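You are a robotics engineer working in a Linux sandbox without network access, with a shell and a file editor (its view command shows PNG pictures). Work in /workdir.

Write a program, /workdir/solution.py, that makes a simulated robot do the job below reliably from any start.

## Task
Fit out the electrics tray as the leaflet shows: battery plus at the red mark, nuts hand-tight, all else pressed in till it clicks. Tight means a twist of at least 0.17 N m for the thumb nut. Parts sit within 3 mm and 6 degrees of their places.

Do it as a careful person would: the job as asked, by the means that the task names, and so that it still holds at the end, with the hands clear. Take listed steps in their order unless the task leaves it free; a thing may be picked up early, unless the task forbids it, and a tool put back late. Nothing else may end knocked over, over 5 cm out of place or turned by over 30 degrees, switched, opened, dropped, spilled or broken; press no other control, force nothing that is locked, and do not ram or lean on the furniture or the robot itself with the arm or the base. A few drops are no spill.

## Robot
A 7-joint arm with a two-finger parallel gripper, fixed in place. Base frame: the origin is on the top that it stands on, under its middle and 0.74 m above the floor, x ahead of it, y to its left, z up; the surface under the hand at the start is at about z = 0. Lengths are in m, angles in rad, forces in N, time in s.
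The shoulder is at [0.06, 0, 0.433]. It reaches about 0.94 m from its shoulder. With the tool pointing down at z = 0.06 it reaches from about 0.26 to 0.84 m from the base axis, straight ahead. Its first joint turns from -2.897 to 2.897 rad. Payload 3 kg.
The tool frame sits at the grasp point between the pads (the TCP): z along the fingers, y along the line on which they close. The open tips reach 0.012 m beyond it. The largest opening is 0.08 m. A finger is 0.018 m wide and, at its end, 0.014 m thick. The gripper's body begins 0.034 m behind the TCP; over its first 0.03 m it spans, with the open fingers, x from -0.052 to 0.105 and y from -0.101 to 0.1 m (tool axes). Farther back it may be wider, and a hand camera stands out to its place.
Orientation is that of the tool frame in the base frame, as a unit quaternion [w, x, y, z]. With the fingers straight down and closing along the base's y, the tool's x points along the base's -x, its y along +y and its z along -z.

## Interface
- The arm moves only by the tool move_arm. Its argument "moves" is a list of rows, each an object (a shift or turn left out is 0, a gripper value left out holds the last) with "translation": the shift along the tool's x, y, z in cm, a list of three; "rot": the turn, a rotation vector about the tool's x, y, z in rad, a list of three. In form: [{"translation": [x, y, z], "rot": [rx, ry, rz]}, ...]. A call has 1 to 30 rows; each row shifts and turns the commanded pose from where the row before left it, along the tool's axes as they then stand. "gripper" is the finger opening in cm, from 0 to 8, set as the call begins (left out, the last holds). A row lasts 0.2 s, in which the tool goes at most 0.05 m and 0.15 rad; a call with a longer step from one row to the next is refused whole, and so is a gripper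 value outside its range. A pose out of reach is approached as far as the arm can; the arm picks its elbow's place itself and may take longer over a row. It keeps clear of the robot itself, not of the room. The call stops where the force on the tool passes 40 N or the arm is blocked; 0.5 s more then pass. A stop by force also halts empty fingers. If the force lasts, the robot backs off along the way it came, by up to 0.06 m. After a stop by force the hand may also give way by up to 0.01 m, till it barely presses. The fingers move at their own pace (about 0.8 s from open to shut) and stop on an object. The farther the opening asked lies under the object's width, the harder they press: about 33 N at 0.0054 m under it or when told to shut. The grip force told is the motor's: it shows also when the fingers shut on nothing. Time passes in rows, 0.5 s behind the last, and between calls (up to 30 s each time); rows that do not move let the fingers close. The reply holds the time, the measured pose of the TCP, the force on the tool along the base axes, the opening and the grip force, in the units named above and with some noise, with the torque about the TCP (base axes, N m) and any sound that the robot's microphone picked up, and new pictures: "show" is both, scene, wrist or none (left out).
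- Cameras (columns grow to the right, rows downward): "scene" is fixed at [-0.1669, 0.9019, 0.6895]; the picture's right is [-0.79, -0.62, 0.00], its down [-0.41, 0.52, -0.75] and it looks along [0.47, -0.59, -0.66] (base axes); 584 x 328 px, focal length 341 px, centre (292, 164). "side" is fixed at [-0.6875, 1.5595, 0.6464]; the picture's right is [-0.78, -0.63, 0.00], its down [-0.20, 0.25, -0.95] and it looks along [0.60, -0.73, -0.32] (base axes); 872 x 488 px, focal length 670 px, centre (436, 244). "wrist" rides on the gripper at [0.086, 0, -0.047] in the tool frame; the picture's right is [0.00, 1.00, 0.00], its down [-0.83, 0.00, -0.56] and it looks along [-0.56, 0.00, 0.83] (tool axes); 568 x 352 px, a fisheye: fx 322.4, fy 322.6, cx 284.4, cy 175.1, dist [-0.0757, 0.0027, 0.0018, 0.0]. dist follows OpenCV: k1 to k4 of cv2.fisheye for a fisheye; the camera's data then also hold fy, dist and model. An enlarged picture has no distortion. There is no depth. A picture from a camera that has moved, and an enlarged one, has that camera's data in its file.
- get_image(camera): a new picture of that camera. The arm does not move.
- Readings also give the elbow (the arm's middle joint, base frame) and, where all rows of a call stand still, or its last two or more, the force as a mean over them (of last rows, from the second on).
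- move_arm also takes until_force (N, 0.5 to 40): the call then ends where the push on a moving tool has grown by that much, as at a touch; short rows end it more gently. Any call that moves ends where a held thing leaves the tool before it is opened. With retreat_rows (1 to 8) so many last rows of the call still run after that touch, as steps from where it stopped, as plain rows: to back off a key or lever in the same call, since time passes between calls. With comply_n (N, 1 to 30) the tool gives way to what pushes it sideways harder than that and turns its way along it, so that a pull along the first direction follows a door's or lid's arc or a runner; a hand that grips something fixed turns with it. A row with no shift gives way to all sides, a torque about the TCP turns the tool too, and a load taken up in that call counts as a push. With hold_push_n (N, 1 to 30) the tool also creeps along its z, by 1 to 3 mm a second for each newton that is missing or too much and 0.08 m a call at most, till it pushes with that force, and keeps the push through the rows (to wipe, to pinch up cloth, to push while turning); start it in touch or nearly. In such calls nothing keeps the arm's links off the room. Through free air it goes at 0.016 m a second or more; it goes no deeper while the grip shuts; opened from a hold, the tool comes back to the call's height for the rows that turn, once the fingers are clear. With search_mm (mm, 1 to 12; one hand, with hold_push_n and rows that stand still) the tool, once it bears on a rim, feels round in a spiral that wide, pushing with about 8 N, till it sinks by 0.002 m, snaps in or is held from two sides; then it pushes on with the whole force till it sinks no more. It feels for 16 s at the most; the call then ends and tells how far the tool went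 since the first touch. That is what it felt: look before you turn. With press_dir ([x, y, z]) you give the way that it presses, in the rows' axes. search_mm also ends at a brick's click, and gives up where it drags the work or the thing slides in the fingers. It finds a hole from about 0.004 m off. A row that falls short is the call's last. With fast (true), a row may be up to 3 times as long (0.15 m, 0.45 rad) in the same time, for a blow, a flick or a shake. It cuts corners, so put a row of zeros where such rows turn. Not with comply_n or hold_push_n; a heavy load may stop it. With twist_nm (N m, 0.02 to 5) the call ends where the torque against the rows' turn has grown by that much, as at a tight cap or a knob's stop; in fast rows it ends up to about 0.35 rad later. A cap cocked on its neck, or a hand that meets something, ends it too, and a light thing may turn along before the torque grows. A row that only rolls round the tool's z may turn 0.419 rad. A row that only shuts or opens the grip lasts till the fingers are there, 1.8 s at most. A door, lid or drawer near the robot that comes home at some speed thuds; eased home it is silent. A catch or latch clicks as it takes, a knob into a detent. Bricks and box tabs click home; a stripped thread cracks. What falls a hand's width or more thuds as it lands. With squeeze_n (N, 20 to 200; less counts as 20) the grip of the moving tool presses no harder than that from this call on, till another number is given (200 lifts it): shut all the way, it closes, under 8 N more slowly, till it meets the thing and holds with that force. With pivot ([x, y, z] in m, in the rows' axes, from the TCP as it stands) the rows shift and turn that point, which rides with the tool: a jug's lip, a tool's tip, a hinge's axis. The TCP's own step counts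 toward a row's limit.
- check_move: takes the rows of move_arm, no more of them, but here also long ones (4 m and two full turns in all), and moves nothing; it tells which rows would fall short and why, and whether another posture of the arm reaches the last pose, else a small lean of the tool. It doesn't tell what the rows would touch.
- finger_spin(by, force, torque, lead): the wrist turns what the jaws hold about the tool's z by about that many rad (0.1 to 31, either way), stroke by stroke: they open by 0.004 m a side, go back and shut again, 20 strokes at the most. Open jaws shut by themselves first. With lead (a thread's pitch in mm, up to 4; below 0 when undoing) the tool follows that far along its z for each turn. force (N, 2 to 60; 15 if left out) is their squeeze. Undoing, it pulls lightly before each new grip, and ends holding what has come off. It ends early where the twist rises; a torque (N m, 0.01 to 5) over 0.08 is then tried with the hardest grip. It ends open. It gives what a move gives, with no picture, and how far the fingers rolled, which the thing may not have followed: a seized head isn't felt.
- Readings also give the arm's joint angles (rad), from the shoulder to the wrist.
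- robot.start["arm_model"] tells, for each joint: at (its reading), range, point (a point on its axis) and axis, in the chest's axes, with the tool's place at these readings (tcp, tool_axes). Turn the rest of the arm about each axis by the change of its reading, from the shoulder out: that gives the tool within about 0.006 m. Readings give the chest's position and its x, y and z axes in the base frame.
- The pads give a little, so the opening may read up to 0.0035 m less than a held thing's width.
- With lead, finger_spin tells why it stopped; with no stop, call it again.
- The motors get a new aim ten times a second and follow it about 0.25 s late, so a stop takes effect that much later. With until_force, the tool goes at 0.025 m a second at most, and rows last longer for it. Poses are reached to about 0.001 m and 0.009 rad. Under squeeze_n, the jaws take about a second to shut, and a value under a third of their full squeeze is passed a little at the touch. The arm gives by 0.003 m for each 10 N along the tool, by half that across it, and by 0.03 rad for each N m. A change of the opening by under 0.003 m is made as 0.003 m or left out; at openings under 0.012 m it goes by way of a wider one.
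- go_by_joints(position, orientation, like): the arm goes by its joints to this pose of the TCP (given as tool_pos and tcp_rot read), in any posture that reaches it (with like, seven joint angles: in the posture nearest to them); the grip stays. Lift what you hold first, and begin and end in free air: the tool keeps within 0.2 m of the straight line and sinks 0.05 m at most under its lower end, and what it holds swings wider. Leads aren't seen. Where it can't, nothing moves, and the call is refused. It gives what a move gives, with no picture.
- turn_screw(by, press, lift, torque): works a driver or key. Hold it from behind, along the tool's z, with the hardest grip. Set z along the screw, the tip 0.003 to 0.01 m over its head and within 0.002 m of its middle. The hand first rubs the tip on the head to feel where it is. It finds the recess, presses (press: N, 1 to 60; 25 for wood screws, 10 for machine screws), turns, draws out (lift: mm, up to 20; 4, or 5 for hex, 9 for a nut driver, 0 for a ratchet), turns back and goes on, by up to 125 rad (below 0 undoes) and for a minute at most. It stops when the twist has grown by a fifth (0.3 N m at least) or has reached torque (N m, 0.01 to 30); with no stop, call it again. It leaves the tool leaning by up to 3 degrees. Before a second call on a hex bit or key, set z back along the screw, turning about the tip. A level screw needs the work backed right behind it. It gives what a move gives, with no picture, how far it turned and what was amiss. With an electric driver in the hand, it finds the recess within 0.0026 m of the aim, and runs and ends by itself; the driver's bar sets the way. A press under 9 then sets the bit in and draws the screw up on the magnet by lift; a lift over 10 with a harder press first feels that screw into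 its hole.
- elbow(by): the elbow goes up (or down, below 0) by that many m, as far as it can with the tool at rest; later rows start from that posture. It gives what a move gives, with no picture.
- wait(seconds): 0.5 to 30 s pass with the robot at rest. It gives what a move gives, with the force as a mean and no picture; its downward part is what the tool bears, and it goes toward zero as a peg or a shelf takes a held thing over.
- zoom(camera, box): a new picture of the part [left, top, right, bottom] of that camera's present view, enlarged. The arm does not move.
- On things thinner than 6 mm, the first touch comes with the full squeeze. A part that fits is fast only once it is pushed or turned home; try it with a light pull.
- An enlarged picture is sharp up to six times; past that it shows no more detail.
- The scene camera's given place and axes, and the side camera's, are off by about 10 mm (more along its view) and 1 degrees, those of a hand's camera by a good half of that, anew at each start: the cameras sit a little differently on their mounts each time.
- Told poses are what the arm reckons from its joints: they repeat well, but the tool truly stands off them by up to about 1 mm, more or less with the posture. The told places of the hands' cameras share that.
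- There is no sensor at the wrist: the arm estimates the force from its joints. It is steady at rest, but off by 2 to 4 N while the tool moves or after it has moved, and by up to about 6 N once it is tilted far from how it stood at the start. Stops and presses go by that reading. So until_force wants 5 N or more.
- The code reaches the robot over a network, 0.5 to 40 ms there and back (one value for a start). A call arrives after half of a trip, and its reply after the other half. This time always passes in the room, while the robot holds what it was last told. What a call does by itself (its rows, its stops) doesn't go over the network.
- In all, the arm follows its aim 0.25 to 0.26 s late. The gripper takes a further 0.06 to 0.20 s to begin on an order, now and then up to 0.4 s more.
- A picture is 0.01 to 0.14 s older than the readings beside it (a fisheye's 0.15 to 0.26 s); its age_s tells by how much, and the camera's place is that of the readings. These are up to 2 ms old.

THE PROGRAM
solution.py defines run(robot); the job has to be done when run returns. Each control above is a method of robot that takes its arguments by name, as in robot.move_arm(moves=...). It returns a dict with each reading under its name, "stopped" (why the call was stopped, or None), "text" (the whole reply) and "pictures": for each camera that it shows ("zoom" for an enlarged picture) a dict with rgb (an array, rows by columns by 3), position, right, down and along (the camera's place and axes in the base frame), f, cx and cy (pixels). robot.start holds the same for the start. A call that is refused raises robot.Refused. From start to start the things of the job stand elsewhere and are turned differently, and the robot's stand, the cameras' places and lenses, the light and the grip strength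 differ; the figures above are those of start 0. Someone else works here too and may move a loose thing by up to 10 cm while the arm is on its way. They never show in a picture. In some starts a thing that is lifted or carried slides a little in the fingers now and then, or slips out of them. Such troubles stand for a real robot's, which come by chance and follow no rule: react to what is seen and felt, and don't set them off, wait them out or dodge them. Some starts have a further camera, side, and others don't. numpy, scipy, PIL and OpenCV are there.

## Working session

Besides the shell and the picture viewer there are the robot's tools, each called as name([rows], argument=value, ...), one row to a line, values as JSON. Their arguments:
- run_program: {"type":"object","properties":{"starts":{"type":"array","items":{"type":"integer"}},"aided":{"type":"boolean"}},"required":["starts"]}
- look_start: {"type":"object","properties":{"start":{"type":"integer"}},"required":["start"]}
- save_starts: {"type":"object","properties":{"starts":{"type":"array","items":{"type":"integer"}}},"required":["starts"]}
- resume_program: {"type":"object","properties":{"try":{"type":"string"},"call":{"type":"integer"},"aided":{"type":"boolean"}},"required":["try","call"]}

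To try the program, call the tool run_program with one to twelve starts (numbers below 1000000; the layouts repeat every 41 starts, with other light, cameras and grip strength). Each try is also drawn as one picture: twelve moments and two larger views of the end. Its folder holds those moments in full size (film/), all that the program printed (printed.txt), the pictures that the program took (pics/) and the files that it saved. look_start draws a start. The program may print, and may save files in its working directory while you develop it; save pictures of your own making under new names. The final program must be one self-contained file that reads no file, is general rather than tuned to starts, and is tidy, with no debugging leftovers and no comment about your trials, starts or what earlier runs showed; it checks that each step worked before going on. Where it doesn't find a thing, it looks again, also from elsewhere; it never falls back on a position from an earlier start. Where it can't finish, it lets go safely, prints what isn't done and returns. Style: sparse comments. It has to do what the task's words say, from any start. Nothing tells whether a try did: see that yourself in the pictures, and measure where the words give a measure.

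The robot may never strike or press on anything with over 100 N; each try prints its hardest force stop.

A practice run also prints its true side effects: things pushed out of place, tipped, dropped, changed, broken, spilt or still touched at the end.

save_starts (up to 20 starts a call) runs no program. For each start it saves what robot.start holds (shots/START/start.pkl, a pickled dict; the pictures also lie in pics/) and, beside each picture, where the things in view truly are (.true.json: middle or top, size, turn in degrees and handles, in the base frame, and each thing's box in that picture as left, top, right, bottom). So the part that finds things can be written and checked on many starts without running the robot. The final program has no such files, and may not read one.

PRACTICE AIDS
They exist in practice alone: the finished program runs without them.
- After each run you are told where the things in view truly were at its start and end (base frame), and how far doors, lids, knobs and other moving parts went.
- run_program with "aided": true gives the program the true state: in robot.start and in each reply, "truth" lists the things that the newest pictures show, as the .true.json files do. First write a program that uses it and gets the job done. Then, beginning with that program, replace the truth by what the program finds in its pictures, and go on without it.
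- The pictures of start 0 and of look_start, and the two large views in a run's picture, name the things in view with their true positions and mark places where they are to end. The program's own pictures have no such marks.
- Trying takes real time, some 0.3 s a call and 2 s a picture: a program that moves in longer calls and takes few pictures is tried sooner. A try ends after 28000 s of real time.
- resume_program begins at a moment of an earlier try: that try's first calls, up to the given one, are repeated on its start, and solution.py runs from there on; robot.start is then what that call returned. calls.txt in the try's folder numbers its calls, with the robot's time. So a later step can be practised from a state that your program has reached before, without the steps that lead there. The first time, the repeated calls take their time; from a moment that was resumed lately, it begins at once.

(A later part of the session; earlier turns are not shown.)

```bash
cd /workdir; cat src/50* src/60*
```

```text
# ---------------------------------------------------------------- moving about and looking

BERTH = 22.0


class Station:
    """The arm and its camera at the bench."""

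    def __init__(self, robot):
        self.robot = robot
        self.arm = Arm(robot)
        self.joints = self.arm.joints
        self.lens = robot.start['pictures']['wrist']
        self.mount = inv(self.arm.told) @ View([self.lens], None, 0).mount
        self.correction = np.eye(4)
        self.gains = np.ones(3, np.float32)
        self.fixed = self.scenery = STAND
        self.leaflet = LEAFLET_ANYWHERE
        self.loose = Boxes()
        self.load = Boxes()

    def obstacles(self):
        return self.fixed + self.loose

    def arm_clearance(self, q, obstacles=None):
        centres, radii = self.joints.balls(q)
        obstacles = self.obstacles() if obstacles is None else obstacles
        return (obstacles.distance(carry(self.arm.base, centres)).min(-1) - radii).min(-1)

    def posture(self, T, also=(), obstacles=None, margin=12):
        """The easiest clear posture at T from which the other poses can be reached, and its strain."""
        to_base = inv(self.arm.base)
        q = self.joints.postures(to_base @ T)
        strain = self.joints.strain(q)
        for _ in range(5):
            if not len(q) or strain.min() > 3:
                break
            best = strain.argmin()
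            way = [q[best]]
            for other in also:
                way.append(self.joints.follow(way[-1], to_base @ other))
                if way[-1] is None or self.joints.slack(way[-1]) < 0.04:
                    break
            else:
                if self.arm_clearance(np.array(way), obstacles).min() > margin:
                    return way[-1], float(self.joints.strain(np.array(way)).max())
            keep = abs(q - q[best]).max(1) > 0.35
            q, strain = q[keep], strain[keep]
        return None, np.inf

    def gaps(self, q):
        """The room round the hand and round the arm's links in each posture."""
        movers = fingers(self.arm.width, self.arm.width) + HAND + self.load
        T = self.arm.base @ self.joints.forward(q)
        return clearance(movers, T, self.obstacles(), BERTH).min(1), np.minimum(self.arm_clearance(q), BERTH)

    def hazard(self, a, b):
        """The cost of swinging between two postures: for passing close to things, and for carrying a load high."""
        length = abs(b - a).max()
        count = 6 + max(14 * length, norm(self.joints.forward(a) - self.joints.forward(b)).sum() / 25)
        q = a + np.linspace(0, 1, int(count))[:, None] * (b - a)
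        hand, links = self.gaps(q)
        if hand.min() < min(hand[0], hand[-1], 7) - 1.5 or links.min() < min(links[0], links[-1], 14) - 3:
            return np.inf
        p = self.joints.forward(q)[:, :3, 3]
        chord = np.linspace(p[0], p[-1], 20)
        if norm(p[:, None] - chord).min(1).max() > 170 or p[:, 2].min() < chord[:, 2].min() - 40:
            return np.inf
        due = np.minimum(hand[0] + 0.15 * norm(p - p[0]), hand[-1] + 0.15 * norm(p - p[-1]))
        height = bool(len(self.load.h)) * max(p[:, 2].mean() - 80, 0)
        return 0.5 * (np.minimum(due, BERTH) - hand - 1).clip(0).max() + length * height / 100

    def raised(self, q, height):
        T = self.arm.base @ self.joints.forward(q)
        if T[2, 3] >= height:
            return q
        outward = unit((T[:3, 3] - self.arm.base[:3, 3]) * (1, 1, 0))
        for out in (0, 50, 110, -60):
            up = self.joints.follow(q, inv(self.arm.base) @ shifted(T, UP * (height - T[2, 3]) + outward * out))
            if up is not None and self.joints.slack(up) > 0.02:
                return up
        return q

    def aside(self, q):
        """The nearest posture level with q from which the hand can rise."""
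        for far, heading in [(0, 0), *grid((30, 60, 100, 150), around(8))]:
            side = self.joints.follow(q, shifted(self.joints.forward(q), far * rot(2, heading)[:, 0]))
            if side is not None and self.joints.slack(side) > 0.02:
                if self.hazard(q, side) + self.hazard(side, self.raised(side, 150)) < np.inf:
                    return side
        return q

    def stopovers(self, ends):
        ends = [*map(self.aside, ends), ends.mean(0)]
        stops = [self.raised(end, height) for end in ends for height in (0, 115, 150, 200, 280, 380)]
        for end, (shoulder, elbow) in itertools.product(ends, ((0, 2.1), (-0.45, 2.4))):
            stops += [np.r_[end[0], shoulder, 0, elbow, end[4:]], np.r_[end[0], shoulder, 0, elbow, 0, 1.1, end[6]]]
        stops = np.unique(stops, axis=0)
        return stops[np.minimum(*self.gaps(stops)) > 5]

    def above(self, q):
        """The posture straight over q, as little higher as gives the hand room to swing, and how much higher it is."""
        ways, lifts = [q], (0, 10, 22, 36, 52, 70)
        for lift in lifts[1:]:
            up = self.joints.follow(ways[-1], shifted(self.joints.forward(q), UP * lift))
            if up is None or self.joints.slack(up) < 0.04:
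                break
            ways.append(up)
        room = np.minimum(*self.gaps(np.array(ways)))
        best = np.where(np.cumprod(room > min(room[0], 4) - 0.5), np.minimum(room, 10), -np.inf).argmax()
        return ways[best], lifts[best]

    def route(self, q, barred):
        """The postures on the way to q, which is as low as is safe and has none of the barred legs."""
        stops = np.array([self.arm.q, q])
        if barred or self.hazard(*stops) > 0.8:
            stops = np.r_[stops, self.stopovers(stops)]
        costs = abs(stops[:, None] - stops).max(-1) + 0.5
        for leg in barred:
            costs[np.ix_(*[abs(stops - end).max(1) < 0.2 for end in leg])] = np.inf
        known = set()
        while True:
            before = dijkstra(np.where(costs < np.inf, costs, 0), indices=0, return_predecessors=True)[1]
            if before[1] < 0:
                raise Trouble('there is no clear way to a place')
            way = [1]
            while way[0] != 0:
                way.insert(0, before[way[0]])
            legs = [leg for leg in zip(way, way[1:]) if leg not in known]
            if not legs:
                return stops[way[1:]]
            for i, j in legs:
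                costs[i, j] += self.hazard(stops[i], stops[j])
                known.add((i, j))

    def travel(self, T, q):
        """Goes through free air to T, which the posture q reaches."""
        rise, (q, lift), barred = self.above(self.arm.q)[1], self.above(q), []
        if rise:
            self.arm.nudge(UP * rise, 15)
        while len(barred) < 25:
            way = self.route(q, barred)
            for left, stop in zip(range(len(way))[::-1], way):
                if not self.arm.swing(stop, None if left else shifted(T, UP * lift)):
                    barred.append((self.arm.q, stop))
                    break
            else:
                if not lift or self.arm.line(T, 12):
                    return
                break
        raise Trouble('the arm found no way to a place')

    def camera(self, T):
        return T @ self.mount @ self.correction

    def zoom(self, boxes):
        self.arm.rest()
        pictures = [self.robot.zoom(camera='wrist', box=box)['pictures']['zoom'] for box in boxes]
        return self.register(View(pictures, self.arm.told, self.arm.width))

    def register(self, view):
        view.T = self.arm.base @ view.mount @ self.correction
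        view.gains = self.gains
        view.blockers = fingers(view.opening, view.opening).at(self.arm.base @ view.told)
        return view

    def shoot(self, points, grain=0.5):
        """A view that takes in the points, with pixels of at most about grain mm."""
        p = carry(inv(self.camera(self.arm.T)), points)
        xy = np.clip(p[:, :2] / np.maximum(p[:, 2:], 10), (-0.7, -0.58), (0.7, 0.5))
        lo, extent = xy.min(0), np.maximum(np.ptp(xy, axis=0), 0.05)
        counts = np.ceil(extent / (540 * grain / max(p[:, 2].mean(), 40)))
        half = max(0.525 * (extent / counts).max(), 0.14)
        boxes = []
        for tile in grid(*map(range, counts.astype(int))):
            corners = lo + extent * (tile + 0.5) / counts + half * grid((-1, 1), (-1, 1))
            theta = np.arctan(norm(corners))
            radius = theta * (1 + self.lens['dist'][0] * theta ** 2) * self.lens['f']
            uv = unit(corners) * radius[:, None] + (self.lens['cx'], self.lens['cy'])
            u, v = np.clip(uv, 0, self.lens['rgb'].shape[1::-1]).round().T
            boxes.append([int(u[:2].max()), int(v[::2].max()), int(u[2:].min()), int(v[1::2].min())])
        view = self.zoom(boxes)
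        view.middle = np.mean(points, 0)
        return view

    def relate(self, view, blockers=Boxes()):
        """Sets the view right by the bench's edges in it; returns the correction."""
        patch = Patch(view, view.middle, 600, 'bright', blockers=blockers)
        drift = inv(fit(BENCH, [patch], np.eye(4), [0.8] * 3 + [0.002] * 3, (2, 1.5, 1, 0.7), view.middle))
        view.T, view.blockers = drift @ view.T, view.blockers.at(drift)
        return drift

    def viewpoint(self, target, distance, bearing, slant=0.55, freedom=0.8):
        """A clear pose from which the camera sees the target from about this bearing and slant."""
        turn, lower, above, far = grid(steps(freedom, 0.2), (0, -0.15, 0.2), (0.15, 0, 0.3), (1, 1.25, 1.55, 2)).T
        R = tool(bearing + turn + PI, 0.6 - slant - lower - above)
        sight = (rot(2, bearing + turn) @ rot(1, slant + lower))[:, :, 2]
        eyes = target + sight * (distance * far)[:, None]
        T = pose(eyes - R @ self.mount[:3, 3], R)
        cost = abs(turn) + 1.5 * abs(lower) + 2 * abs(above - 0.15) + 1.5 * (far - 1)
        obstacles = self.obstacles()
        movers = fingers(self.arm.width, self.arm.width) + HAND + self.load
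        cost += 9 * (clearance(movers, T, obstacles, 25).min(1) < 25)
        cost += 2 * obstacles.hide(target + sight * 22, eyes)
        best = (8, None, None)
        for i in np.argsort(cost):
            if cost[i] >= best[0]:
                break
            q, strain = self.posture(T[i], margin=25)
            best = min(best, (cost[i] + strain, T[i], q), key=lambda item: item[0])
        if best[1] is None:
            raise Trouble('no place to look from')
        return best[1:]

    def find_tray(self):
        def overlook(azimuth):
            T = pose(rot(2, azimuth) @ (390, 0, 400), tool(azimuth, 0.45))
            self.travel(T, self.posture(T)[0])

        if self.arm.T[2, 3] < 330:
            self.arm.nudge(UP * (330 - self.arm.T[2, 3]))
        for azimuth in (0.2, 0.9, -0.6, -1.4, 1.6):
            overlook(azimuth)
            for T in tray_candidates(self.zoom([[0, 0, *self.lens['rgb'].shape[1::-1]]])):
                if 250 < norm(T[:2, 3]) < 700 and T[0, 3] > 0:
                    overlook(np.arctan2(T[1, 3], T[0, 3]))
                    T, share = tray_in(self.shoot(carry(T, TRAY_CORNERS), 1), T)
                    if share > 0.4:
                        return self.set_board(T)
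        raise Trouble('the tray was not found')

    def set_board(self, T):
        """T is the board's pose in the robot's frame."""
        middle = carry(T, [TRAY_MIDDLE])[0]
        R = rot(2, np.arctan2(T[1, 0], T[0, 0]))
        self.arm.base = inv(pose((middle - R @ TRAY_MIDDLE) * (1, 1, 0), R))
        self.nominal = self.arm.base
        self.furnish(self.leaflet)

    def furnish(self, leaflet):
        self.leaflet, stand = leaflet, STAND.at(self.nominal)
        self.scenery = stand if leaflet is LEAFLET_ANYWHERE else stand + leaflet
        self.furniture = FITTINGS + ROOM + leaflet + stand
        self.fixed = GROUND + self.furniture

    def survey(self, turn=0.0):
        """Views of the whole bench, from both sides."""
        views = []
        for x, bearing in ((-330, 0), (-330, PI), (0, PI), (0, 0), (330, PI), (330, 0)):
            try:
                self.travel(*self.viewpoint(np.array([x, 20.0, 10]), 400, bearing + turn, 0.45))
            except Trouble:
                continue
            views.append(self.shoot(grid((x - 200, x + 200), (-230, 245), [10]), 0.55))
        return views

    def calibrate(self):
        """Finds the camera's true place on the hand and the board's on the table; returns a survey."""
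        views, trays = [], []
        for bearing in (-PI / 2, PI, PI / 2, 0, 2.4, -0.8, 0.8, -2.4):
            aside = rot(2, bearing)[:, 1] * 70 * (-1) ** len(views)
            try:
                self.travel(*self.viewpoint(TRAY_MIDDLE + aside, 280, bearing, 0.45, 0.4))
            except Trouble:
                continue
            view = self.shoot(TRAY_CORNERS)
            T, share = tray_in(view, np.eye(4))
            if share > 0.4:
                views.append(view)
                trays.append(inv(view.T) @ T)
            if len(views) == 4:
                break
        if len(views) < 3:
            raise Trouble('the tray could not be measured')

        def board(x):
            return pose((x[6], x[7], 0), rot(2, x[8]))

        def place(x):
            return inv(self.arm.base @ np.array([view.mount for view in views]) @ moved(np.eye(4), x)) @ board(x)

        def adopt(x):
            self.correction = moved(np.eye(4), x)
            self.set_board(inv(self.arm.base) @ board(x))
            for view in views:
                self.register(view)
            x[6:] = 0

        spread = np.array([6, 6, 12, 0.015, 0.015, 0.015, 30, 30, 0.1])
        probes = TRAY_MIDDLE + grid((-90, 90), (-50, 50), [0])
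        x = np.zeros(9)
        for _ in range(3):
            miss = [carry(place(x + d), probes).ravel() for d in np.r_[[0 * x], np.diag(spread * 1e-3)]]
            J, r = np.transpose(miss[1:] - miss[0]) * 1e3, miss[0] - carry(np.array(trays), probes).ravel()
            x += np.linalg.solve(J.T @ J + np.eye(9), -J.T @ r - x / spread) * spread
        adopt(x)
        self.gains = white_balance(views)
        survey = self.survey()
        views += survey
        patches = [Patch(view, view.middle, 600, 'bright') for view in views]
        adopt(align(BENCH, patches, place, spread, (5, 4, 3, 2, 1.5, 1, 0.7), x))
        self.furnish(leaflet_in(survey))
        return survey


# ---------------------------------------------------------------- choosing grips

STEP = 3.0
HOVER = 30.0
FLOOR = Boxes.block(2000, 2000, (-40, 0))


def pinches(kind, T, skewed):
    """Lines to close the fingers on: the line, the normal of the faces that it meets, and the skew between them."""
    R = T[:3, :3]
    normals = list(R.T)
    if kind.round:
        level = unit(np.cross(R[:, 2], UP)) if abs(R[2, 2]) < 0.999 else R[:, 0]
        normals = [R[:, 2]] + [spin(R[:, 2] * a) @ level for a in around(24)[:12]]
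    if not skewed:
        return [(n, n, 0.0) for n in normals if abs(n[2]) < 0.4]
    lines = []
    for n in normals[:2] if kind in FUSES.values() or kind.round and abs(R[2, 2]) < 0.8 else normals:
        for turn, roll in grid(steps(0.6, 0.2), steps(0.22, 0.11)):
            line = (rot(2, np.arctan2(n[1], n[0]) + turn) @ rot(1, roll))[:, 0]
            skew = angle_between(line, n)
            if 0.05 < skew < np.clip(14 / kind.radius, 0.25, 0.8) and not (turn and kind.round and abs(R[2, 2]) > 0.8):
                lines.append((line, n, skew))
    return lines


class Grips:
    """Ways to pinch a part that lies at T: the tool's poses in the part's frame (G) and in the board's (P)."""
    PAD = grid(np.arange(-8.5, 9), [0], np.arange(-8.5, TIP))

    def __init__(self, kind, T, obstacles, skewed):
        tilts = steps(0.7, 0.35) if skewed else steps(1.05, 0.0875 if kind.radius < 18 and not kind.round else 0.131)
        found = [self.on_line(kind, T, tilts, *pinch) for pinch in pinches(kind, T, skewed)]
        found = [item for item in found if item] or [(np.zeros((0, 4, 4)), [], [], [])]
        self.G, self.width, self.cost, self.flush = (np.concatenate(column) for column in zip(*found))
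        self.P, self.obstacles = T @ self.G, obstacles
        self.room, self.ways = np.full(len(self.G), np.nan), np.tile(UP, (len(self.G), 1))
        pinned = clearance(kind.boxes, shifted(T, np.outer((0, 6, 14, 24), UP)), obstacles).min(1)
        self.cost += 3 * (pinned[1:].min() < min(pinned[0], 0) - 1.5)

    def access(self, index):
        """The cost of getting the fingers into these grips, from above or else along their length."""
        new = np.unique(index[np.isnan(self.room[index])])
        self.room[new] = passage(self.P[new], self.width[new], UP, self.obstacles)
        new = new[(self.room[new] > 1.5) & (self.P[new, 2, 2] > -0.95)]
        along = passage(self.P[new], self.width[new], -self.P[new, :3, 2], self.obstacles) + 0.7
        new, along = new[along < self.room[new]], along[along < self.room[new]]
        self.room[new], self.ways[new] = along, -self.P[new, :3, 2]
        return self.room[index]

    def on_line(self, kind, T, tilts, line, normal, skew):
        reach = kind.span(line @ T[:3, :3]) + line @ T[:3, 3]
        width = np.ptp(reach)
        if width > 68:
            return None
        middle = kind.middle(T)
        middle = middle + line * (reach.mean() - middle @ line)
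        endwise = abs(normal @ T[:3, 2]) > 0.9
        first = T[:3, 0] if endwise else T[:3, 2]
        plane = np.array([first, np.cross(normal, first)])
        half = abs(plane @ T[:3, :3]) @ kind.core
        if endwise:
            half = np.minimum(half, np.maximum(abs(kind.corners[kind.corners[:, 2] < 0.1, :2]).max(0), 2.3))
        if kind.round:
            half = 0.8 * half if endwise else np.array([kind.core[2], 3])
        down = unit(line * line[2] - UP)
        side = np.cross(line, down)
        wide, tall = half @ abs(plane @ side), half @ abs(plane[:, 2])
        low, top = kind.lowest(T), middle[2] + tall
        levels = np.linspace(max(low + 0.7, top - 24), top - 2.2, int(np.clip(2 * tall, 3, 9)))
        offsets = np.unique(np.r_[np.linspace(-1, 1, 7 if skew else 11) * (wide + 7), 0])
        tilt, offset, level = grid(tilts, offsets, levels).T
        z = np.outer(np.cos(tilt), down) + np.outer(np.sin(tilt), side)
        R = np.stack([np.cross(line, z), np.broadcast_to(line, z.shape), z], -1)
        drop = abs(R[:, 2]) @ (9, width / 2 + 15, TIP)
        p = np.outer(offset, side) + np.outer((level + drop - middle[2]) / down[2], down)
        pad = ((plane @ R) @ self.PAD.T + (p @ plane.T)[..., None]).astype(np.float32)
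        touch = (abs(pad) < half[:, None]).all(1)
        area = touch.sum(1)
        lever = norm((pad * touch[:, None]).sum(2) / np.maximum(area, 1)[:, None] @ plane * (1, 1, 0.2))
        ample = min(2.4 * half.prod(), 260)
        cost = (0.45 * np.maximum(ample / np.maximum(area, 1), 1) + lever * (0.25 if kind is BATTERY else 0.04)
                + 0.5 * tilt ** 2 + 3 * abs(line[2]) + endwise * (2 if kind in FUSES.values() else 0.7)
                + (1.5 + 4 * skew) * (skew > 0) + 0.15 * np.maximum(low + 1.8 - level, 0))
        G = inv(T) @ pose(middle + p, R)
        keep = area > max(0.16 * ample, 7)
        if kind is BAR and width > 40:
            keep = (area > 14) & (clearance(fingers(width + 1, width + 12), G, kind.boxes).min(1) > 0.45) & (not skew)
        G = G[keep]
        G = np.r_[G, G @ pose(R=rot(2, PI))]
        return G, np.full(len(G), round(width, 1)), np.tile(cost[keep], 2), np.full(len(G), not skew)


def tightness(gap):
    return np.where(gap > -0.8, 3 / np.clip(gap + 1, 0.2, 6) - 0.5, np.inf)


def passage(P, width, way, obstacles, ground=GROUND, length=HOVER, spare=1.0):
    """The cost of the hand's coming down to the poses P from the directions way, with its fingers just open."""
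    cost = np.zeros(len(P))
    way = np.broadcast_to(way, (len(P), 3))
    for w in np.unique(width):
        jaws = fingers(w, w + 2 * spare)
        tips = Boxes(jaws.T[:2], jaws.h[:2])
        index = np.nonzero(np.broadcast_to(width, len(P)) == w)[0]
        gap = np.full(len(index), 5.0)
        stages = [(tips, 0, obstacles, 0), (tips, 0, ground, None), (HAND, 0, obstacles + ground, 2), (jaws, 0, obstacles, 0)]
        stages += [(jaws, far, obstacles + ground, 0) for far in (4.5, 11, 20) if far < length]
        stages += [(jaws + HAND, far, obstacles + ground, 1) for far in np.arange(length, 8, -15)]
        for movers, far, things, margin in stages:
            gaps = clearance(movers, shifted(P[index], way[index] * far), things, 5 + (margin or 0)).min(1)
            gap = np.where(gaps > 0.2, gap, -1) if margin is None else np.minimum(gap, gaps - margin)
            cost[index] = tightness(gap)
            index, gap = index[gap > -0.8], gap[gap > -0.8]
    return cost


def cheapest(costs, extras, limit=np.inf, budget=6000):
    """The index with the least cost once the extra costs, which are slow to reckon, are added; and that cost."""
    order = np.argsort(costs)[:budget]
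    best = None
    for first in range(0, len(order), 300):
        index = order[first:first + 300]
        total = costs[index]
        for extra in extras[:-1]:
            index, total = index[total < limit], total[total < limit]
            total = total + extra(index) if len(index) else total
        for k in np.argsort(total):
            if total[k] >= limit:
                break
            cost = total[k] + extras[-1](index[k])
            if cost < limit:
                best, limit = index[k], cost
        if costs[order[first]] >= limit:
            break
    return best, limit if best is not None else np.inf
```

```bash
cd /workdir; cat src/62*
```

```text
class Seat:
    """A place that takes a part from above. The part is clear of it while its foot is over entry."""

    def __init__(self, kind, x, y, foot, entry):
        self.kind, self.T, self.entry = kind, pose((x, y, foot)), entry
        self.clicks = kind not in (BATTERY, BAR, NUT)
        self.part, self.clicked, self.tries = None, False, 0

    def poses(self, G):
        """For each grip, the poses in which to let go of the part, and their costs."""
        ends = self.T @ pose(R=rot(2, around(24 if self.kind.round else self.kind.fold)))
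        tilt = np.arccos(np.clip(-G[:, 2, 2], -1, 1))
        cost = np.where(tilt < 0.8, 4.5 * tilt + 3 * tilt ** 2, np.inf)
        if self.kind is NUT:
            cost = np.where(tilt < 0.1, cost + norm(G[:, :2, 3]), np.inf)
        return np.broadcast_to(ends, (len(G),) + ends.shape), np.outer(cost, np.ones(len(ends)))

    def miss(self, T):
        """How far a part at T is from sitting here: sideways, upwards and by turn."""
        d = T[:3, 3] - self.T[:3, 3]
        turns = [angle_between(T[:3, 2], UP)]
        if not self.kind.round:
            turns = [norm(spin_of(rot(2, yaw) @ T[:3, :3])) for yaw in around(self.kind.fold)]
        return norm(d[:2]), d[2], min(turns)

    def takes(self, T):
        """Whether a part at T has entered far enough to be pressed home."""
        aside, _, turn = self.miss(T)
        return aside < 3.5 and T[2, 3] < self.entry - 1 and turn < (0.3 if self.clicks else 0.08)

    def has(self, T):
        aside, above, turn = self.miss(T)
        return aside < 2.5 and above < 2 and turn < 0.12


class Slot(Seat):
    """An empty holder, or a gap between sockets, that keeps a fuse upright while the hand takes a new grip."""

    def poses(self, G):
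        yaw, lean, past = grid((0, PI), steps(0.2, 0.1), (0, 3.5)).T
        ends = pose(self.T[:3, 3] + 7 * UP, rot(2, yaw) @ rot(1, lean)) @ pose(-7 * UP)
        P = ends @ G[:, None]
        tips = P[..., 2, 3] + TIP * P[..., 2, 2] - abs(P[..., 2, :2]) @ (9, 24)
        lift = np.maximum(self.entry + 1.2 - past - tips, 0.8)
        tilt = np.arccos(np.clip(-P[..., 2, 2], -1, 1))
        cost = 0.12 * np.maximum(lift - 2, 0) ** 2 + 15 * lean ** 2 + tilt + 3 * (abs(G[:, None, 1, 1]) < 0.9)
        return shifted(ends, lift[..., None] * UP), np.where((lift < 7) & (tilt < 1.1), cost, np.inf)


class Lever(Seat):
    """Where the blades of a fuse get behind another that lies in a pocket."""

    def __init__(self, kind, trapped):
        T, self.wall = max(levers(trapped), key=lambda item: item[0])[1:]
        super().__init__(kind, 0, 0, 0, T[2, 3] + 15)
        self.T, self.trapped = T, trapped

    def poses(self, G):
        ends, cost = super().poses(G)
        return ends, np.where(abs(G[:, None, 0, 1]) > 0.9, cost, np.inf)

    def arc(self):
        """The way of the blades' tips as they tip the fuse up against the wall."""
        angles = np.linspace(0, 1.5, 8)
        return np.outer(self.wall - 17.5 * np.cos(angles), self.T[:3, 0]) + np.outer(17.5 * np.sin(angles), UP)


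def levers(part):
    """The places behind a fuse that lies in a pocket: how good each is, its pose, and how far ahead the wall is."""
    if part.kind not in FUSES.values() or part.T is None or abs(part.T[2, 0]) < 0.6:
        return []
    middle, found = part.kind.middle(part.T), []
    for x, y, w, d, floor in POCKETS:
        centre, half = np.array([x, y, floor + 0.9]), np.array([w, d or w, 22]) / 2 - 3
        if (abs(middle - centre) < half).all():
            for R in rot(2, around(4) if d else np.arctan2(part.T[1, 1], part.T[0, 1]) + around(2)):
                wall, side = half @ abs(R[:, :2]) if d else (np.sqrt(half[0] ** 2 - 90), 10.5)
                aside = np.clip((middle - centre) @ R[:, 1], 10.5 - side, side - 10.5)
                back = np.arange(2, 17, 0.25)
                T = pose(centre + aside * R[:, 1] - np.outer(back, R[:, 0]), R)
                gaps = clearance(FUSE_BOXES, T, NESTS + part.kind.boxes.at(part.T)).min(1).clip(None, 1.8)
                i = gaps.argmax()
                found.append((gaps[i] + 4 * abs(R[:, 0] @ part.T[:3, 1]), T[i], back[i] + wall))
    return found


class Part:
    """T is None while the part is lost or held. A sure part can be reached for without a closer look."""

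    def __init__(self, kind):
        self.kind, self.T, self.G, self.seat = kind, None, None, None
        self.sure = False
        self.last = None
        self.moves = self.setbacks = 0
        self.mirages = Boxes()

    def remoteness(self, seat):
        if self.T is None:
            return np.inf
        return norm(self.T[:3, 3] - seat.T[:3, 3]) + 300 * self.setbacks - 900 * (self.moves > 0 or seat.takes(self.T))


class Plan:
    """A pinch (the tool at P, coming from the direction way) and the pose that the part ends in; or a push."""

    def __init__(self, cost=np.inf, **details):
        self.cost, self.goal, self.push = cost, None, None
        self.__dict__.update(details)


def cheaper(*plans):
    return min(plans, key=lambda plan: plan.cost)


def rest_poses(kind, G):
    """For each grip, the ways to set the part on a floor, and how far each is from ready to be fitted.

    The last way is to let go of it, fingers down, just over the floor."""
    ups = np.r_[EYE, -EYE] * np.ones((len(G), 1, 1))
    left = [STEP + 3, STEP + 6, 2 * STEP + 5] * 2 if kind in FUSES.values() else [STEP + 1, STEP + 1, 0] * 2
    left[-1] = 2 * STEP + 5
    if kind.round:
        ups[:, 0] = unit(np.cross(G[:, :3, 1], UP) + 1e-6 * G[:, :3, 0] * (1, 1, 0))
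        ups[:, 3] = -ups[:, 0]
        left[1] = left[4] = np.inf
    axis = np.cross(ups, UP) + 1e-9 * EYE[0]
    R = spin((unit(axis) * angle_between(ups, UP)[..., None]).reshape(-1, 3)).reshape(len(G), -1, 3, 3)
    T = pose(R=np.concatenate([R, DOWN @ inv(G)[:, None, :3, :3]], 1))
    T = shifted(T, -kind.middle(T) * (1, 1, 0) - kind.lowest(T)[..., None] * UP)
    T[:, -1, 2, 3] += np.maximum(TIP + 0.6 - (T[:, -1] @ G)[:, 2, 3], 0)
    return T, np.r_[left, 2 * STEP + 6]


class Planner(Station):
    """Works out the next step for a part. Its goal is the seat, a slot, or a floor (None)."""

    def __init__(self, robot):
        super().__init__(robot)
        self.parts = []
        self.strains, self.slots = {}, {}
        self.failed = np.zeros((0, 4, 4))

    def boxes(self, *without):
        return sum([p.kind.boxes.at(p.T) for p in self.parts if p.T is not None and p not in without], Boxes())

    def obstacles(self):
        return self.fixed + self.loose + self.boxes()

    def around(self, *without):
        return self.furniture + self.boxes(*without)

    def shun(self, P):
        self.failed = np.r_[self.failed, P[None]]

    def strain(self, P, way=UP):
        """The cost of a pose of the tool: for the arm's posture, and for being like one that has failed."""
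        key = (*np.round(P[:3, 3] / 20), *np.round(P[:3, 1:3].ravel() * 14), *np.round(way * 3))
        if key not in self.strains:
            self.strains[key] = self.posture(P, [shifted(P, way * HOVER)], self.fixed)[1]
        unlike = (self.failed - P)[:, :3] / (0.5, 0.5, 0.5, 8)
        return self.strains[key] + 4 * np.exp(-(unlike ** 2).sum((1, 2))).sum()

    def good_slots(self, part, seat):
        """The best free slots for a fuse, each with the cost of going on from there to the seat."""
        if (part, seat) not in self.slots:
            found = []
            for slot in (Slot(part.kind, *place) for place in SLOTS):
                if self.boxes().distance(slot.T[:3, 3] + 10 * UP).min(initial=99) > 6:
                    tilted = pose(slot.T[:3, 3] + 25 * UP, tool(around(2)[:, None], np.array([-0.6, 0.6]))).reshape(-1, 4, 4)
                    entering = min(passage(tilted, 19, UP, self.around(part)) + [self.strain(P) for P in tilted])
                    onward = self.pinch(part, slot.T, seat, limit=12, goals=[seat]).cost if entering < 8 else np.inf
                    found.append((entering + onward + 0.7 * (slot.T[2, 3] == PLATE_TOP), slot, onward))
            found.sort(key=lambda item: item[0])
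            self.slots[part, seat] = [(slot, onward) for cost, slot, onward in found[:3] if cost < np.inf]
        return self.slots[part, seat]

    def goals(self, part, seat):
        """The goals that lead towards the seat, and what is left to do after each."""
        slots = self.good_slots(part, seat) if seat and part.kind in FUSES.values() else []
        least = min([onward for _, onward in slots], default=0)
        slots = {slot: STEP + onward - least + 0.7 * part.moves for slot, onward in slots}
        return {**({seat: 3 - max(least, 3)} if seat else {}), **slots, None: 0}

    def goal_costs(self, part, goal, G, without=()):
        """The part's end poses for each grip; their first costs; and the slower costs of room and of the arm's strain."""
        if goal:
            obstacles, length = self.around(part, *without), goal.entry + 12 - goal.T[2, 3]
            return (*goal.poses(G), lambda P, width: passage(P, width, UP, obstacles, length=length), self.strain)
        ends, left = rest_poses(part.kind, G)
        tilt = np.arccos(np.clip(-(ends[..., 2, :3] * G[:, None, :3, 2]).sum(-1), -1, 1))
        prior = np.where(tilt < 1.06, STEP + left + np.minimum(left, STEP) * 0.5 * part.moves + 0.4 * tilt ** 2, np.inf)
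        return ends, prior, lambda P, width: passage(shifted(P, UP * 0.4), width, UP, Boxes(), FLOOR, 0), lambda P: 0.3

    def choose(self, part, grips, goal, left, limit, without):
        """The best pairing of a grip with one of the part's poses at the goal."""
        ends, prior, room, strain = self.goal_costs(part, goal, grips.G, without)
        count = prior.shape[1]

        def tools(index):
            i, j = np.divmod(index, count)
            return ends[i, j] @ grips.G[i], grips.width[i]

        extras = [lambda index: grips.access(index // count), lambda index: room(*tools(index)),
                  lambda index: self.strain(grips.P[index // count], grips.ways[index // count]) + strain(tools(index)[0])]
        best, cost = cheapest((prior + left + grips.cost[:, None]).ravel(), extras, limit)
        if best is None:
            return Plan()
        i, j = divmod(best, count)
        return Plan(cost, part=part, P=grips.P[i], G=grips.G[i], width=grips.width[i], way=grips.ways[i],
                    flush=grips.flush[i], end=ends[i, j], goal=goal)

    def pinch(self, part, T, seat, without=(), limit=25.0, skew=True, goals=None):
        """The best way to take the part from T towards the seat, or out of the way if there is no seat."""
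        goals = dict.fromkeys(goals, 0) if goals else self.goals(part, seat)
        rebate = STEP + 1 if part.kind in FUSES.values() and T[2, 2] < 0.6 else 0
        best, limit = Plan(), limit + rebate
        for skewed in (False, True)[:1 + skew]:
            if best.cost < STEP + 5 + rebate:
                break
            grips = Grips(part.kind, T, self.around(part, *without), skewed)
            for goal, left in goals.items():
                if len(grips.G) and (not skewed or not goal or goal.kind is COVER):
                    most = min(limit, best.cost, 12 + rebate if goal else np.inf)
                    best = cheaper(best, self.choose(part, grips, goal, left, most, without))
        best.cost -= rebate
        return best

    def ending(self, part, width, seat):
        """Where to take the part that is held."""
        best = Plan()
        for goal, left in self.goals(part, seat).items():
            ends, prior, room, strain = self.goal_costs(part, goal, part.G[None])
            P = ends[0] @ part.G
            prior = prior[0] + left + (0.1 * norm(P[:, :3, 0] - self.arm.T[:3, 0]) if goal else STEP)
            i, cost = cheapest(prior, [lambda i: room(P[i], width), lambda i: strain(P[i])], best.cost)
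            if i is not None:
                best = Plan(cost, end=ends[0, i], goal=goal)
        return best

    def free_spots(self, part, end, start, seat):
        """Places on a floor with room for the part, apart from each other, and their costs."""
        spots = floor_of((-440, 460, -260, 200), 20).reshape(-1, 3)
        size = norm(carry(end, part.kind.corners)[:, :2]).max()
        edge = rot(2, around(8))[:, :, 0] * (size + 10)
        flat = (ground_level(spots[:, None] + edge) == spots[:, 2:]).all(1)
        room = self.around(part).distance(spots + UP * 8).min(1) - size
        reach = norm(spots[:, :2] - self.arm.base[:2, 3])
        way = norm(spots - start) + (norm(spots - seat.T[:3, 3]) if seat else 0)
        cost = 20 / np.clip(room, 1, 70) + ((reach - 510) / 150) ** 2 + way / 500 + 0.5 * (spots[:, 2] == PLATE_TOP)
        cost[~flat | (room < 12)] = np.inf
        if not seat:
            cost += 3 * (spots[:, 2] == PLATE_TOP) + 3 * (norm(spots - start) < 110)
        found = []
        while len(found) < 14 and cost.min() < np.inf:
            found.append((spots[cost.argmin()], cost.min()))
            cost[norm(spots - found[-1][0]) < 55] = np.inf
        return found

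    def free_spot(self, part, end, width, start, seat):
        """Where to set down the part, which end gives on a floor, so that the next step is easy."""
        end = shifted(end, -UP * clearance(fingers(width, width + 6) + HAND, end @ part.G, FLOOR, 0).min())
        spots = self.free_spots(part, end, start, seat)
        T = np.reshape([pose(spot, rot(2, around(16))) @ end for spot, _ in spots], (-1, 4, 4))
        cost = np.repeat([c for _, c in spots], 16) + passage(shifted(T @ part.G, UP * 0.4), width, UP, self.around(part), spare=3)
        cost += [self.strain(P) if c < np.inf else 0 for P, c in zip(T @ part.G, cost)]
        if not np.isfinite(cost).any():
            raise Trouble('there is no free spot for the ' + part.kind.name)
        best, least = T[cost.argmin()], np.inf
        for looked in range(16 if seat else 0):
            i = cost.argmin()
            if cost[i] + max(1.5, 0.7 * looked) >= least or cost[i] == np.inf:
                break
            total = cost[i] + self.pinch(part, T[i], seat, limit=min(least - cost[i], 25), skew=False).cost
            best, least = (T[i], total) if total < least else (best, least)
            cost[i] = np.inf
            cost += 0.5 * (abs(T - T[i])[:, :3, :3].max((1, 2)) < 0.5) + 0.2 * (norm(T[:, :3, 3] - T[i, :3, 3]) < 40)
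        return best

    def shove(self, part, seat, without=(), limit=25.0):
        """The best push with shut fingers that brings the part to where it can be pinched."""
        kind, T = part.kind, part.T
        obstacles, corners = self.around(part, *without), carry(T, kind.corners)
        low, middle = corners[:, 2].min(), kind.middle(T)
        level = T[:3, abs(T[2, :3]).argmin()]
        heights = np.unique(np.minimum((1, 6, 11, 17), np.ptp(corners[:, 2]) - 3.5))
        best = Plan(limit)
        for heading in np.arctan2(level[1], level[0]) + around(4 if kind.radius > 40 else 8):
            d = rot(2, heading)[:, 0]
            far = np.arange(0, 100, 2.0)
            gaps = clearance(kind.boxes, shifted(T, np.outer(far, d) + UP), obstacles + GROUND).min(1)
            free = (gaps > min(gaps[0], 0.9) - 0.5) & (ground_level(middle + np.outer(far + 12, d)) >= low - 2)
            longest = far[np.cumprod(free).sum() - 1]
            yaw, tilt, height = grid(around(4), steps(0.98, 0.07), heights).T
            R = tool(heading + yaw, tilt)
            P = pose(middle * (1, 1, 0) + np.outer(low + height + abs(R[:, 2]) @ (9, 14, TIP), UP), R)
            P = shifted(P, -R[:, :, 2] * (1, 1, 0) * TIP - d * (middle @ d - (corners @ d).min() + 40))
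            for _ in range(5):
                P = shifted(P, np.outer(clearance(fingers(0, 0), P, kind.boxes.at(T), 40).min(1) - 2.5, d))
            ways = np.where(abs(tilt[:, None]) > 0.1, -R[:, :, 2], UP)
            ease, tight = STEP + 2 + 2 * abs(tilt) + 0.05 * height, passage(P, 0, ways, obstacles, spare=0)
            done = 0
            for length in sorted({min(v, longest) for v in (12, 22, 34, 48, 66, 90)} - {0, 2, 4}):
                for part_way in np.arange(length + 2.5, done, -8):
                    k = ease + tight < best.cost
                    tight[k] = np.maximum(tight[k], passage(shifted(P[k], d * part_way), 0, UP, obstacles, length=0, spare=0))
                done = length
                i, total = cheapest(ease + tight, [lambda i: self.strain(P[i], ways[i])], best.cost - 1)
                if i is None:
                    break
                total += length / 40
                total += self.pinch(part, shifted(T, d * length), seat, without, best.cost - total).cost
                if total < best.cost:
                    best = Plan(total, part=part, P=P[i], way=ways[i], push=d * (length + 2.5))
        return best if best.cost < limit else Plan()

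    def next_step(self, part, seat, depth=0):
        """What to do next to get the part to the seat or out of the way: this may be to move another part."""
        best = self.pinch(part, part.T, seat)
        if best.cost < 10 + 2 * part.moves:
            return best
        if depth == 0:
            best = cheaper(best, self.shove(part, seat, limit=min(best.cost, 25)))
        sites = [part.kind.middle(part.T)] + ([seat.T[:3, 3]] if seat else [])
        near = [(p.kind.boxes.at(p.T).distance(np.array(sites)).min(), p) for p in self.parts
                if p is not part and p.T is not None and not p.seat]
        near = [p for gap, p in sorted(near, key=lambda item: item[0]) if gap < 130][:5]
        for without in [[p] for p in near] + [near[:n] for n in range(2, len(near) + 1)]:
            limit = min(best.cost, 40) - (STEP + 2) * len(without)
            if depth > 1 or limit < 2 or (len(without) > 1 and best.cost < 20):
                break
            freed = self.pinch(part, part.T, seat, without, limit)
            if depth == 0 and min(best.cost, freed.cost) > 20 and (len(without) == len(near) or without[0] in near[:2]):
                freed = self.shove(part, seat, without, limit)
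            if freed.cost < np.inf:
                plan = self.next_step(without[0], None, depth + 1)
                plan.cost += freed.cost + (STEP + 2) * (len(without) - 1) - 2
                best = cheaper(best, plan)
        return best


SLOTS = ([(x + 10, y, PLATE_TOP, top) for x, y, _, _, top in FUSE_SOCKETS[:-1]]
         + [(x, y, BOARD_TOP, top) for x, y, _, _, top in HOLDERS[:6]])


def leaflet():
    """The seats, step by step."""
    def plugs(kinds, sockets):
        return [Seat(kind, x, y, PLATE_TOP, top) for kind, (x, y, *_, top) in zip(kinds, sockets)]

    return [plugs([FUSES[amps] for amps in (5, 10, 15, 10, 20, 30)], FUSE_SOCKETS)[::-1],
            [Seat(COVER, -58, -48, PLATE_TOP, 44)],
            plugs((RELAY, RELAY, FLASHER), SOCKETS[6:8] + [ROUND_SOCKET]),
            plugs((REGULATOR, IGNITION), SOCKETS[8:]),
            [Seat(BATTERY, -45, 58, PLATE_TOP, 49)],
            [Seat(BAR, -45, 67, 110, STUD_TOP)],
            [Seat(NUT, x, y, 120, STUD_TOP) for x, y in STUDS],
            [Seat(RED_CAP, -85, 49, 111, 119), Seat(BLACK_CAP, -5, 49, 111, 119)]]
```

```bash
cd /workdir; cat src/70*
```

```text
# ---------------------------------------------------------------- keeping track of the parts

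STOCK = ([BATTERY, COVER, IGNITION, FLASHER, REGULATOR, RELAY, RELAY, BAR, NUT, NUT, RED_CAP, BLACK_CAP]
         + [FUSES[amps] for amps in (30, 15, 10, 10, 20, 5)])
ANYWHERE = Boxes.span((-500, 500), (-200, 230), (0, 115))


def difference(kind, A, B):
    """How far apart two poses of a part put its corners."""
    return norm(carry(A, kind.corners)[:, None] - carry(B, kind.corners)).min(1).max()


def slot_poses(kind, T):
    """The ways in which a fuse may lean, if it stands in a slot."""
    for x, y, foot, _ in SLOTS if kind in FUSES.values() and T[2, 2] > 0.8 else ():
        if norm(kind.middle(T)[:2] - (x, y)) < 6:
            poses = pose((x, y, 7), rot(1, steps(1, 1 / 3) * (0.45 if foot == PLATE_TOP else 0.28))) @ pose(-7 * UP)
            return shifted(poses, np.outer(foot - kind.lowest(poses), UP))
    return []


class Lookout(Planner):
    def __init__(self, robot):
        super().__init__(robot)
        self.parts = [Part(kind) for kind in STOCK]
        self.inspected = None
        self.surveys = 0

    def look(self, points, grain=0.3):
        """A view of the points; the arm's frame is set right by it."""
        self.arm.base = self.nominal
        view = self.shoot(points, grain)
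        self.arm.base = self.relate(view, self.boxes() + self.load.at(self.arm.T)) @ self.nominal
        return view

    def look_from(self, bearing, centre, distance, points, grain=0.3):
        try:
            self.travel(*self.viewpoint(centre, distance, bearing))
        except Trouble:
            return []
        return [self.look(points, grain)]

    def bearings(self):
        present = np.arctan2(self.arm.T[1, 0], self.arm.T[0, 0])
        roomy = 1 if self.arm.q[6] > -0.8 else -1
        return present + roomy * np.array([0, 2.1, 4.2, 1.0])

    def note(self, part, T, sure):
        """The clear cover looks alike from both sides, so it is taken to lie as it did before."""
        if part.kind is COVER and T[:3, 2] @ (UP if part.T is None else part.T[:3, 2]) < 0:
            T = T @ COVER.flip
        part.T, part.last, part.sure = T, part.kind.middle(T), sure

    def seek(self, part, views, region):
        """Searches the views for a part; a pose is offered only once till a close look has confirmed it."""
        find = search(part.kind, views, region, self.scenery + self.boxes() + part.mirages)
        if find and find.share > 0.42:
            self.note(part, find.T, find.share > 0.72 and find.resting)
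            part.mirages += part.kind.boxes.at(find.T)

    def take_stock(self, views):
        for view in views:
            self.relate(view, self.boxes())
        for part in self.parts:
            if part.T is None:
                self.seek(part, views, TABLE)

    def survey_anew(self):
        self.loose, self.arm.base = ANYWHERE, self.nominal
        self.surveys += 1
        try:
            self.take_stock(self.survey(0.7 * (-1) ** self.surveys))
        finally:
            self.loose = Boxes()

    def hunt(self, part):
        """Looks for a lost part round its last place, then everywhere."""
        if part.last is not None:
            x, y, _ = centre = part.last * (1, 1, 0) + 20 * UP
            part.last, views = None, []
            self.loose = Boxes.block(260, 260, (0, 30 + 2 * part.kind.radius), x, y)
            for bearing in self.bearings():
                if len(views) < 2:
                    views += self.look_from(bearing, centre, 300, centre + CORNERS * (140, 140, 0), 0.45)
            self.loose = Boxes()
            self.seek(part, views, (x - 135, x + 135, y - 135, min(y + 135, 260)))
        if part.T is None:
            self.survey_anew()
        if part.T is None:
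            part.mirages = Boxes()
            raise Trouble('the %s was not found' % part.kind.name)

    def patches(self, part, views):
        kind = part.kind
        return patches_round(kind, views, kind.middle(part.T), kind.radius + 6, self.scenery + FITTINGS + self.boxes(part))

    def locate(self, part, views):
        """The part near the place where it is thought to be."""
        kind, known, patches = part.kind, self.scenery + self.boxes(part), self.patches(part, views)
        if not patches:
            return None
        best = best_of(kind, [refine(kind, patches, T, True, 2.5, 0.3) for T in slot_poses(kind, part.T)], known)
        if best and best.share > 0.62:
            return best
        x, y, _ = centre = kind.middle(part.T)
        far = 14 + kind.radius
        best = settle(kind, patches, part.T)
        for enough, attempt in ((0.85, lambda: search_near(kind, views, centre, 14, known)),
                                (0.72, lambda: search_by_colour(kind, views, (x - far, x + far, y - far, y + far), known))):
            if best.share < enough:
                best = max(best, attempt() or best, key=lambda find: find.score)
        return best

    def inspect(self, part):
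        """Looks closely at a part from several sides; one that is not there counts as lost."""
        kind, centre, views, find = part.kind, part.kind.middle(part.T), [], None
        points = centre + CORNERS * (kind.radius + 22) * (1, 1, 0.5)
        for bearing in self.bearings():
            views += self.look_from(bearing, centre, 130 + 1.7 * kind.radius, points, 0.3 + kind.radius / 600)
            if len(views) > 1:
                find = self.locate(part, views)
                if len(views) > 2 or not find or not 0.4 < find.share < 0.7:
                    break
        if not find or find.share < 0.5:
            part.T, part.sure = None, False
            return
        self.note(part, find.T, True)
        self.inspected, part.mirages = part, Boxes()
        for other in self.parts:
            if other is not part and other.T is not None and not other.seat:
                patches = other.kind.boxes.at(other.T).distance(centre).min() < kind.radius + 25 and self.patches(other, views)
                find = patches and settle(other.kind, patches, other.T)
                if find and find.share > 0.65:
                    self.note(other, find.T, other.sure)

    def glance(self, part, also=()):
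        points = part.kind.middle(part.T) + CORNERS * (part.kind.radius + 20) * (1, 1, 0.4)
        return self.look(np.r_[points, np.reshape(also, (-1, 3))], 0.3 + part.kind.radius / 400)

    def sighted(self, part, views=None):
        """Tells whether the part lies as thought, by a look from where the hand is; small shifts are taken over."""
        kind = part.kind
        patches = self.patches(part, views or [self.glance(part)])
        find = patches and refine(kind, patches, part.T, True, rise=0.05)
        if find and not find.hidden and find.share > 0.55 and difference(kind, find.T, part.T) < 4 + kind.radius / 20:
            self.note(part, find.T, True)
        else:
            part.sure = part is self.inspected and (not find or find.hidden or find.share > 0.38)
        return part.sure

    def seams(self):
        shape = Shape(1)
        for side in (-1, 1):
            start = np.array([9, side * (self.arm.width / 2 + 9.3), -2])
            shape.edge(start, start + 10 * UP, EYE[0], EYE[0], -side * EYE[1], shape.FLAT, True)
        return shape

    def play(self, view):
        """How far the pair of fingers stands off the tool's middle, by the seams behind their pads."""
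        seams, hand = self.seams(), self.arm.T
        patch = Patch(view, hand[:3, 3], self.arm.width / 2 + 25, 'bright', 0.15)
        patch.blockers = Boxes()
        off, = align(seams, [patch], lambda x: [inv(view.T) @ hand @ pose(EYE[1] * x)], [1.5], (2, 1.2, 0.7))
        good, due = support(seams, [patch], hand @ pose(EYE[1] * off))
        return np.clip(off, -1.3, 1.3) * (good > max(0.65 * due, 6))

    def in_hand(self, view, part, loose=False):
        """The grip on a held part, which may have slid or turned, and how well the view bears it out."""
        kind, hand, held = part.kind, self.arm.T, inv(part.G)
        size = np.clip(kind.radius / 11.5, 1, 2.3)
        pads = fingers(self.arm.width - 1.2, self.arm.width).at(hand)
        patch = Patch(view, kind.middle(hand @ held), kind.radius + 12 * size, kind.colour, 0.15 * size, pads, kind.accent)
        to_camera = inv(view.T) @ hand
        sight = unit((kind.middle(held) - inv(to_camera)[:3, 3]) * (1, 0, 1))
        axes = np.array([sight, EYE[1], np.cross(sight, EYE[1])])

        def attempt(start, reaches=(1.5, 1, 0.6, 0.4)):
            def place(x):
                return moved(start, np.r_[x[:3] @ axes, x[3:]], kind.centre)

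            spread = (0.8, 0.8, 0.8, 0.02, 0.04, 0.02)
            found = place(align(kind.shape, [patch], lambda x: [to_camera @ place(x)], spread, np.sqrt(size) * np.array(reaches)))
            counts = support(kind.shape, [patch], hand @ found), snugness(kind.shape, patch, hand @ found, 0.15 * size)
            slide, turn = norm(kind.middle(found) - kind.middle(held)), norm(spin_of(found[:3, :3] @ held[:3, :3].T))
            return (sum(good / max(due, 1.5 * kind.radius) for good, due in counts)
                    - min(0.04 * slide / size, 0.2) - (0.45 if loose else 1.2) * turn), found

        def best_of_moves(origin, moves):
            return max((attempt(moved(origin, move, kind.centre)) for move in moves), key=lambda item: item[0])

        slides = [(x, 0, 0) for x in steps(7, 2.3) if x] + [(0, 0, z) for z in np.arange(-3, 8, 1.5)]
        turns = steps(0.3, 0.15) if loose else [0]
        found = best_of_moves(held, [np.r_[size * np.array(slide), 0, turn, 0] for slide in slides for turn in turns])[1]
        score, found = best_of_moves(found, [(0, y, 0, 0, turn, 0) for y in steps(1.3, 1.3) for turn in steps(0.12, 0.12)])
        return (inv(found) if score > 0.55 else part.G), score
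```

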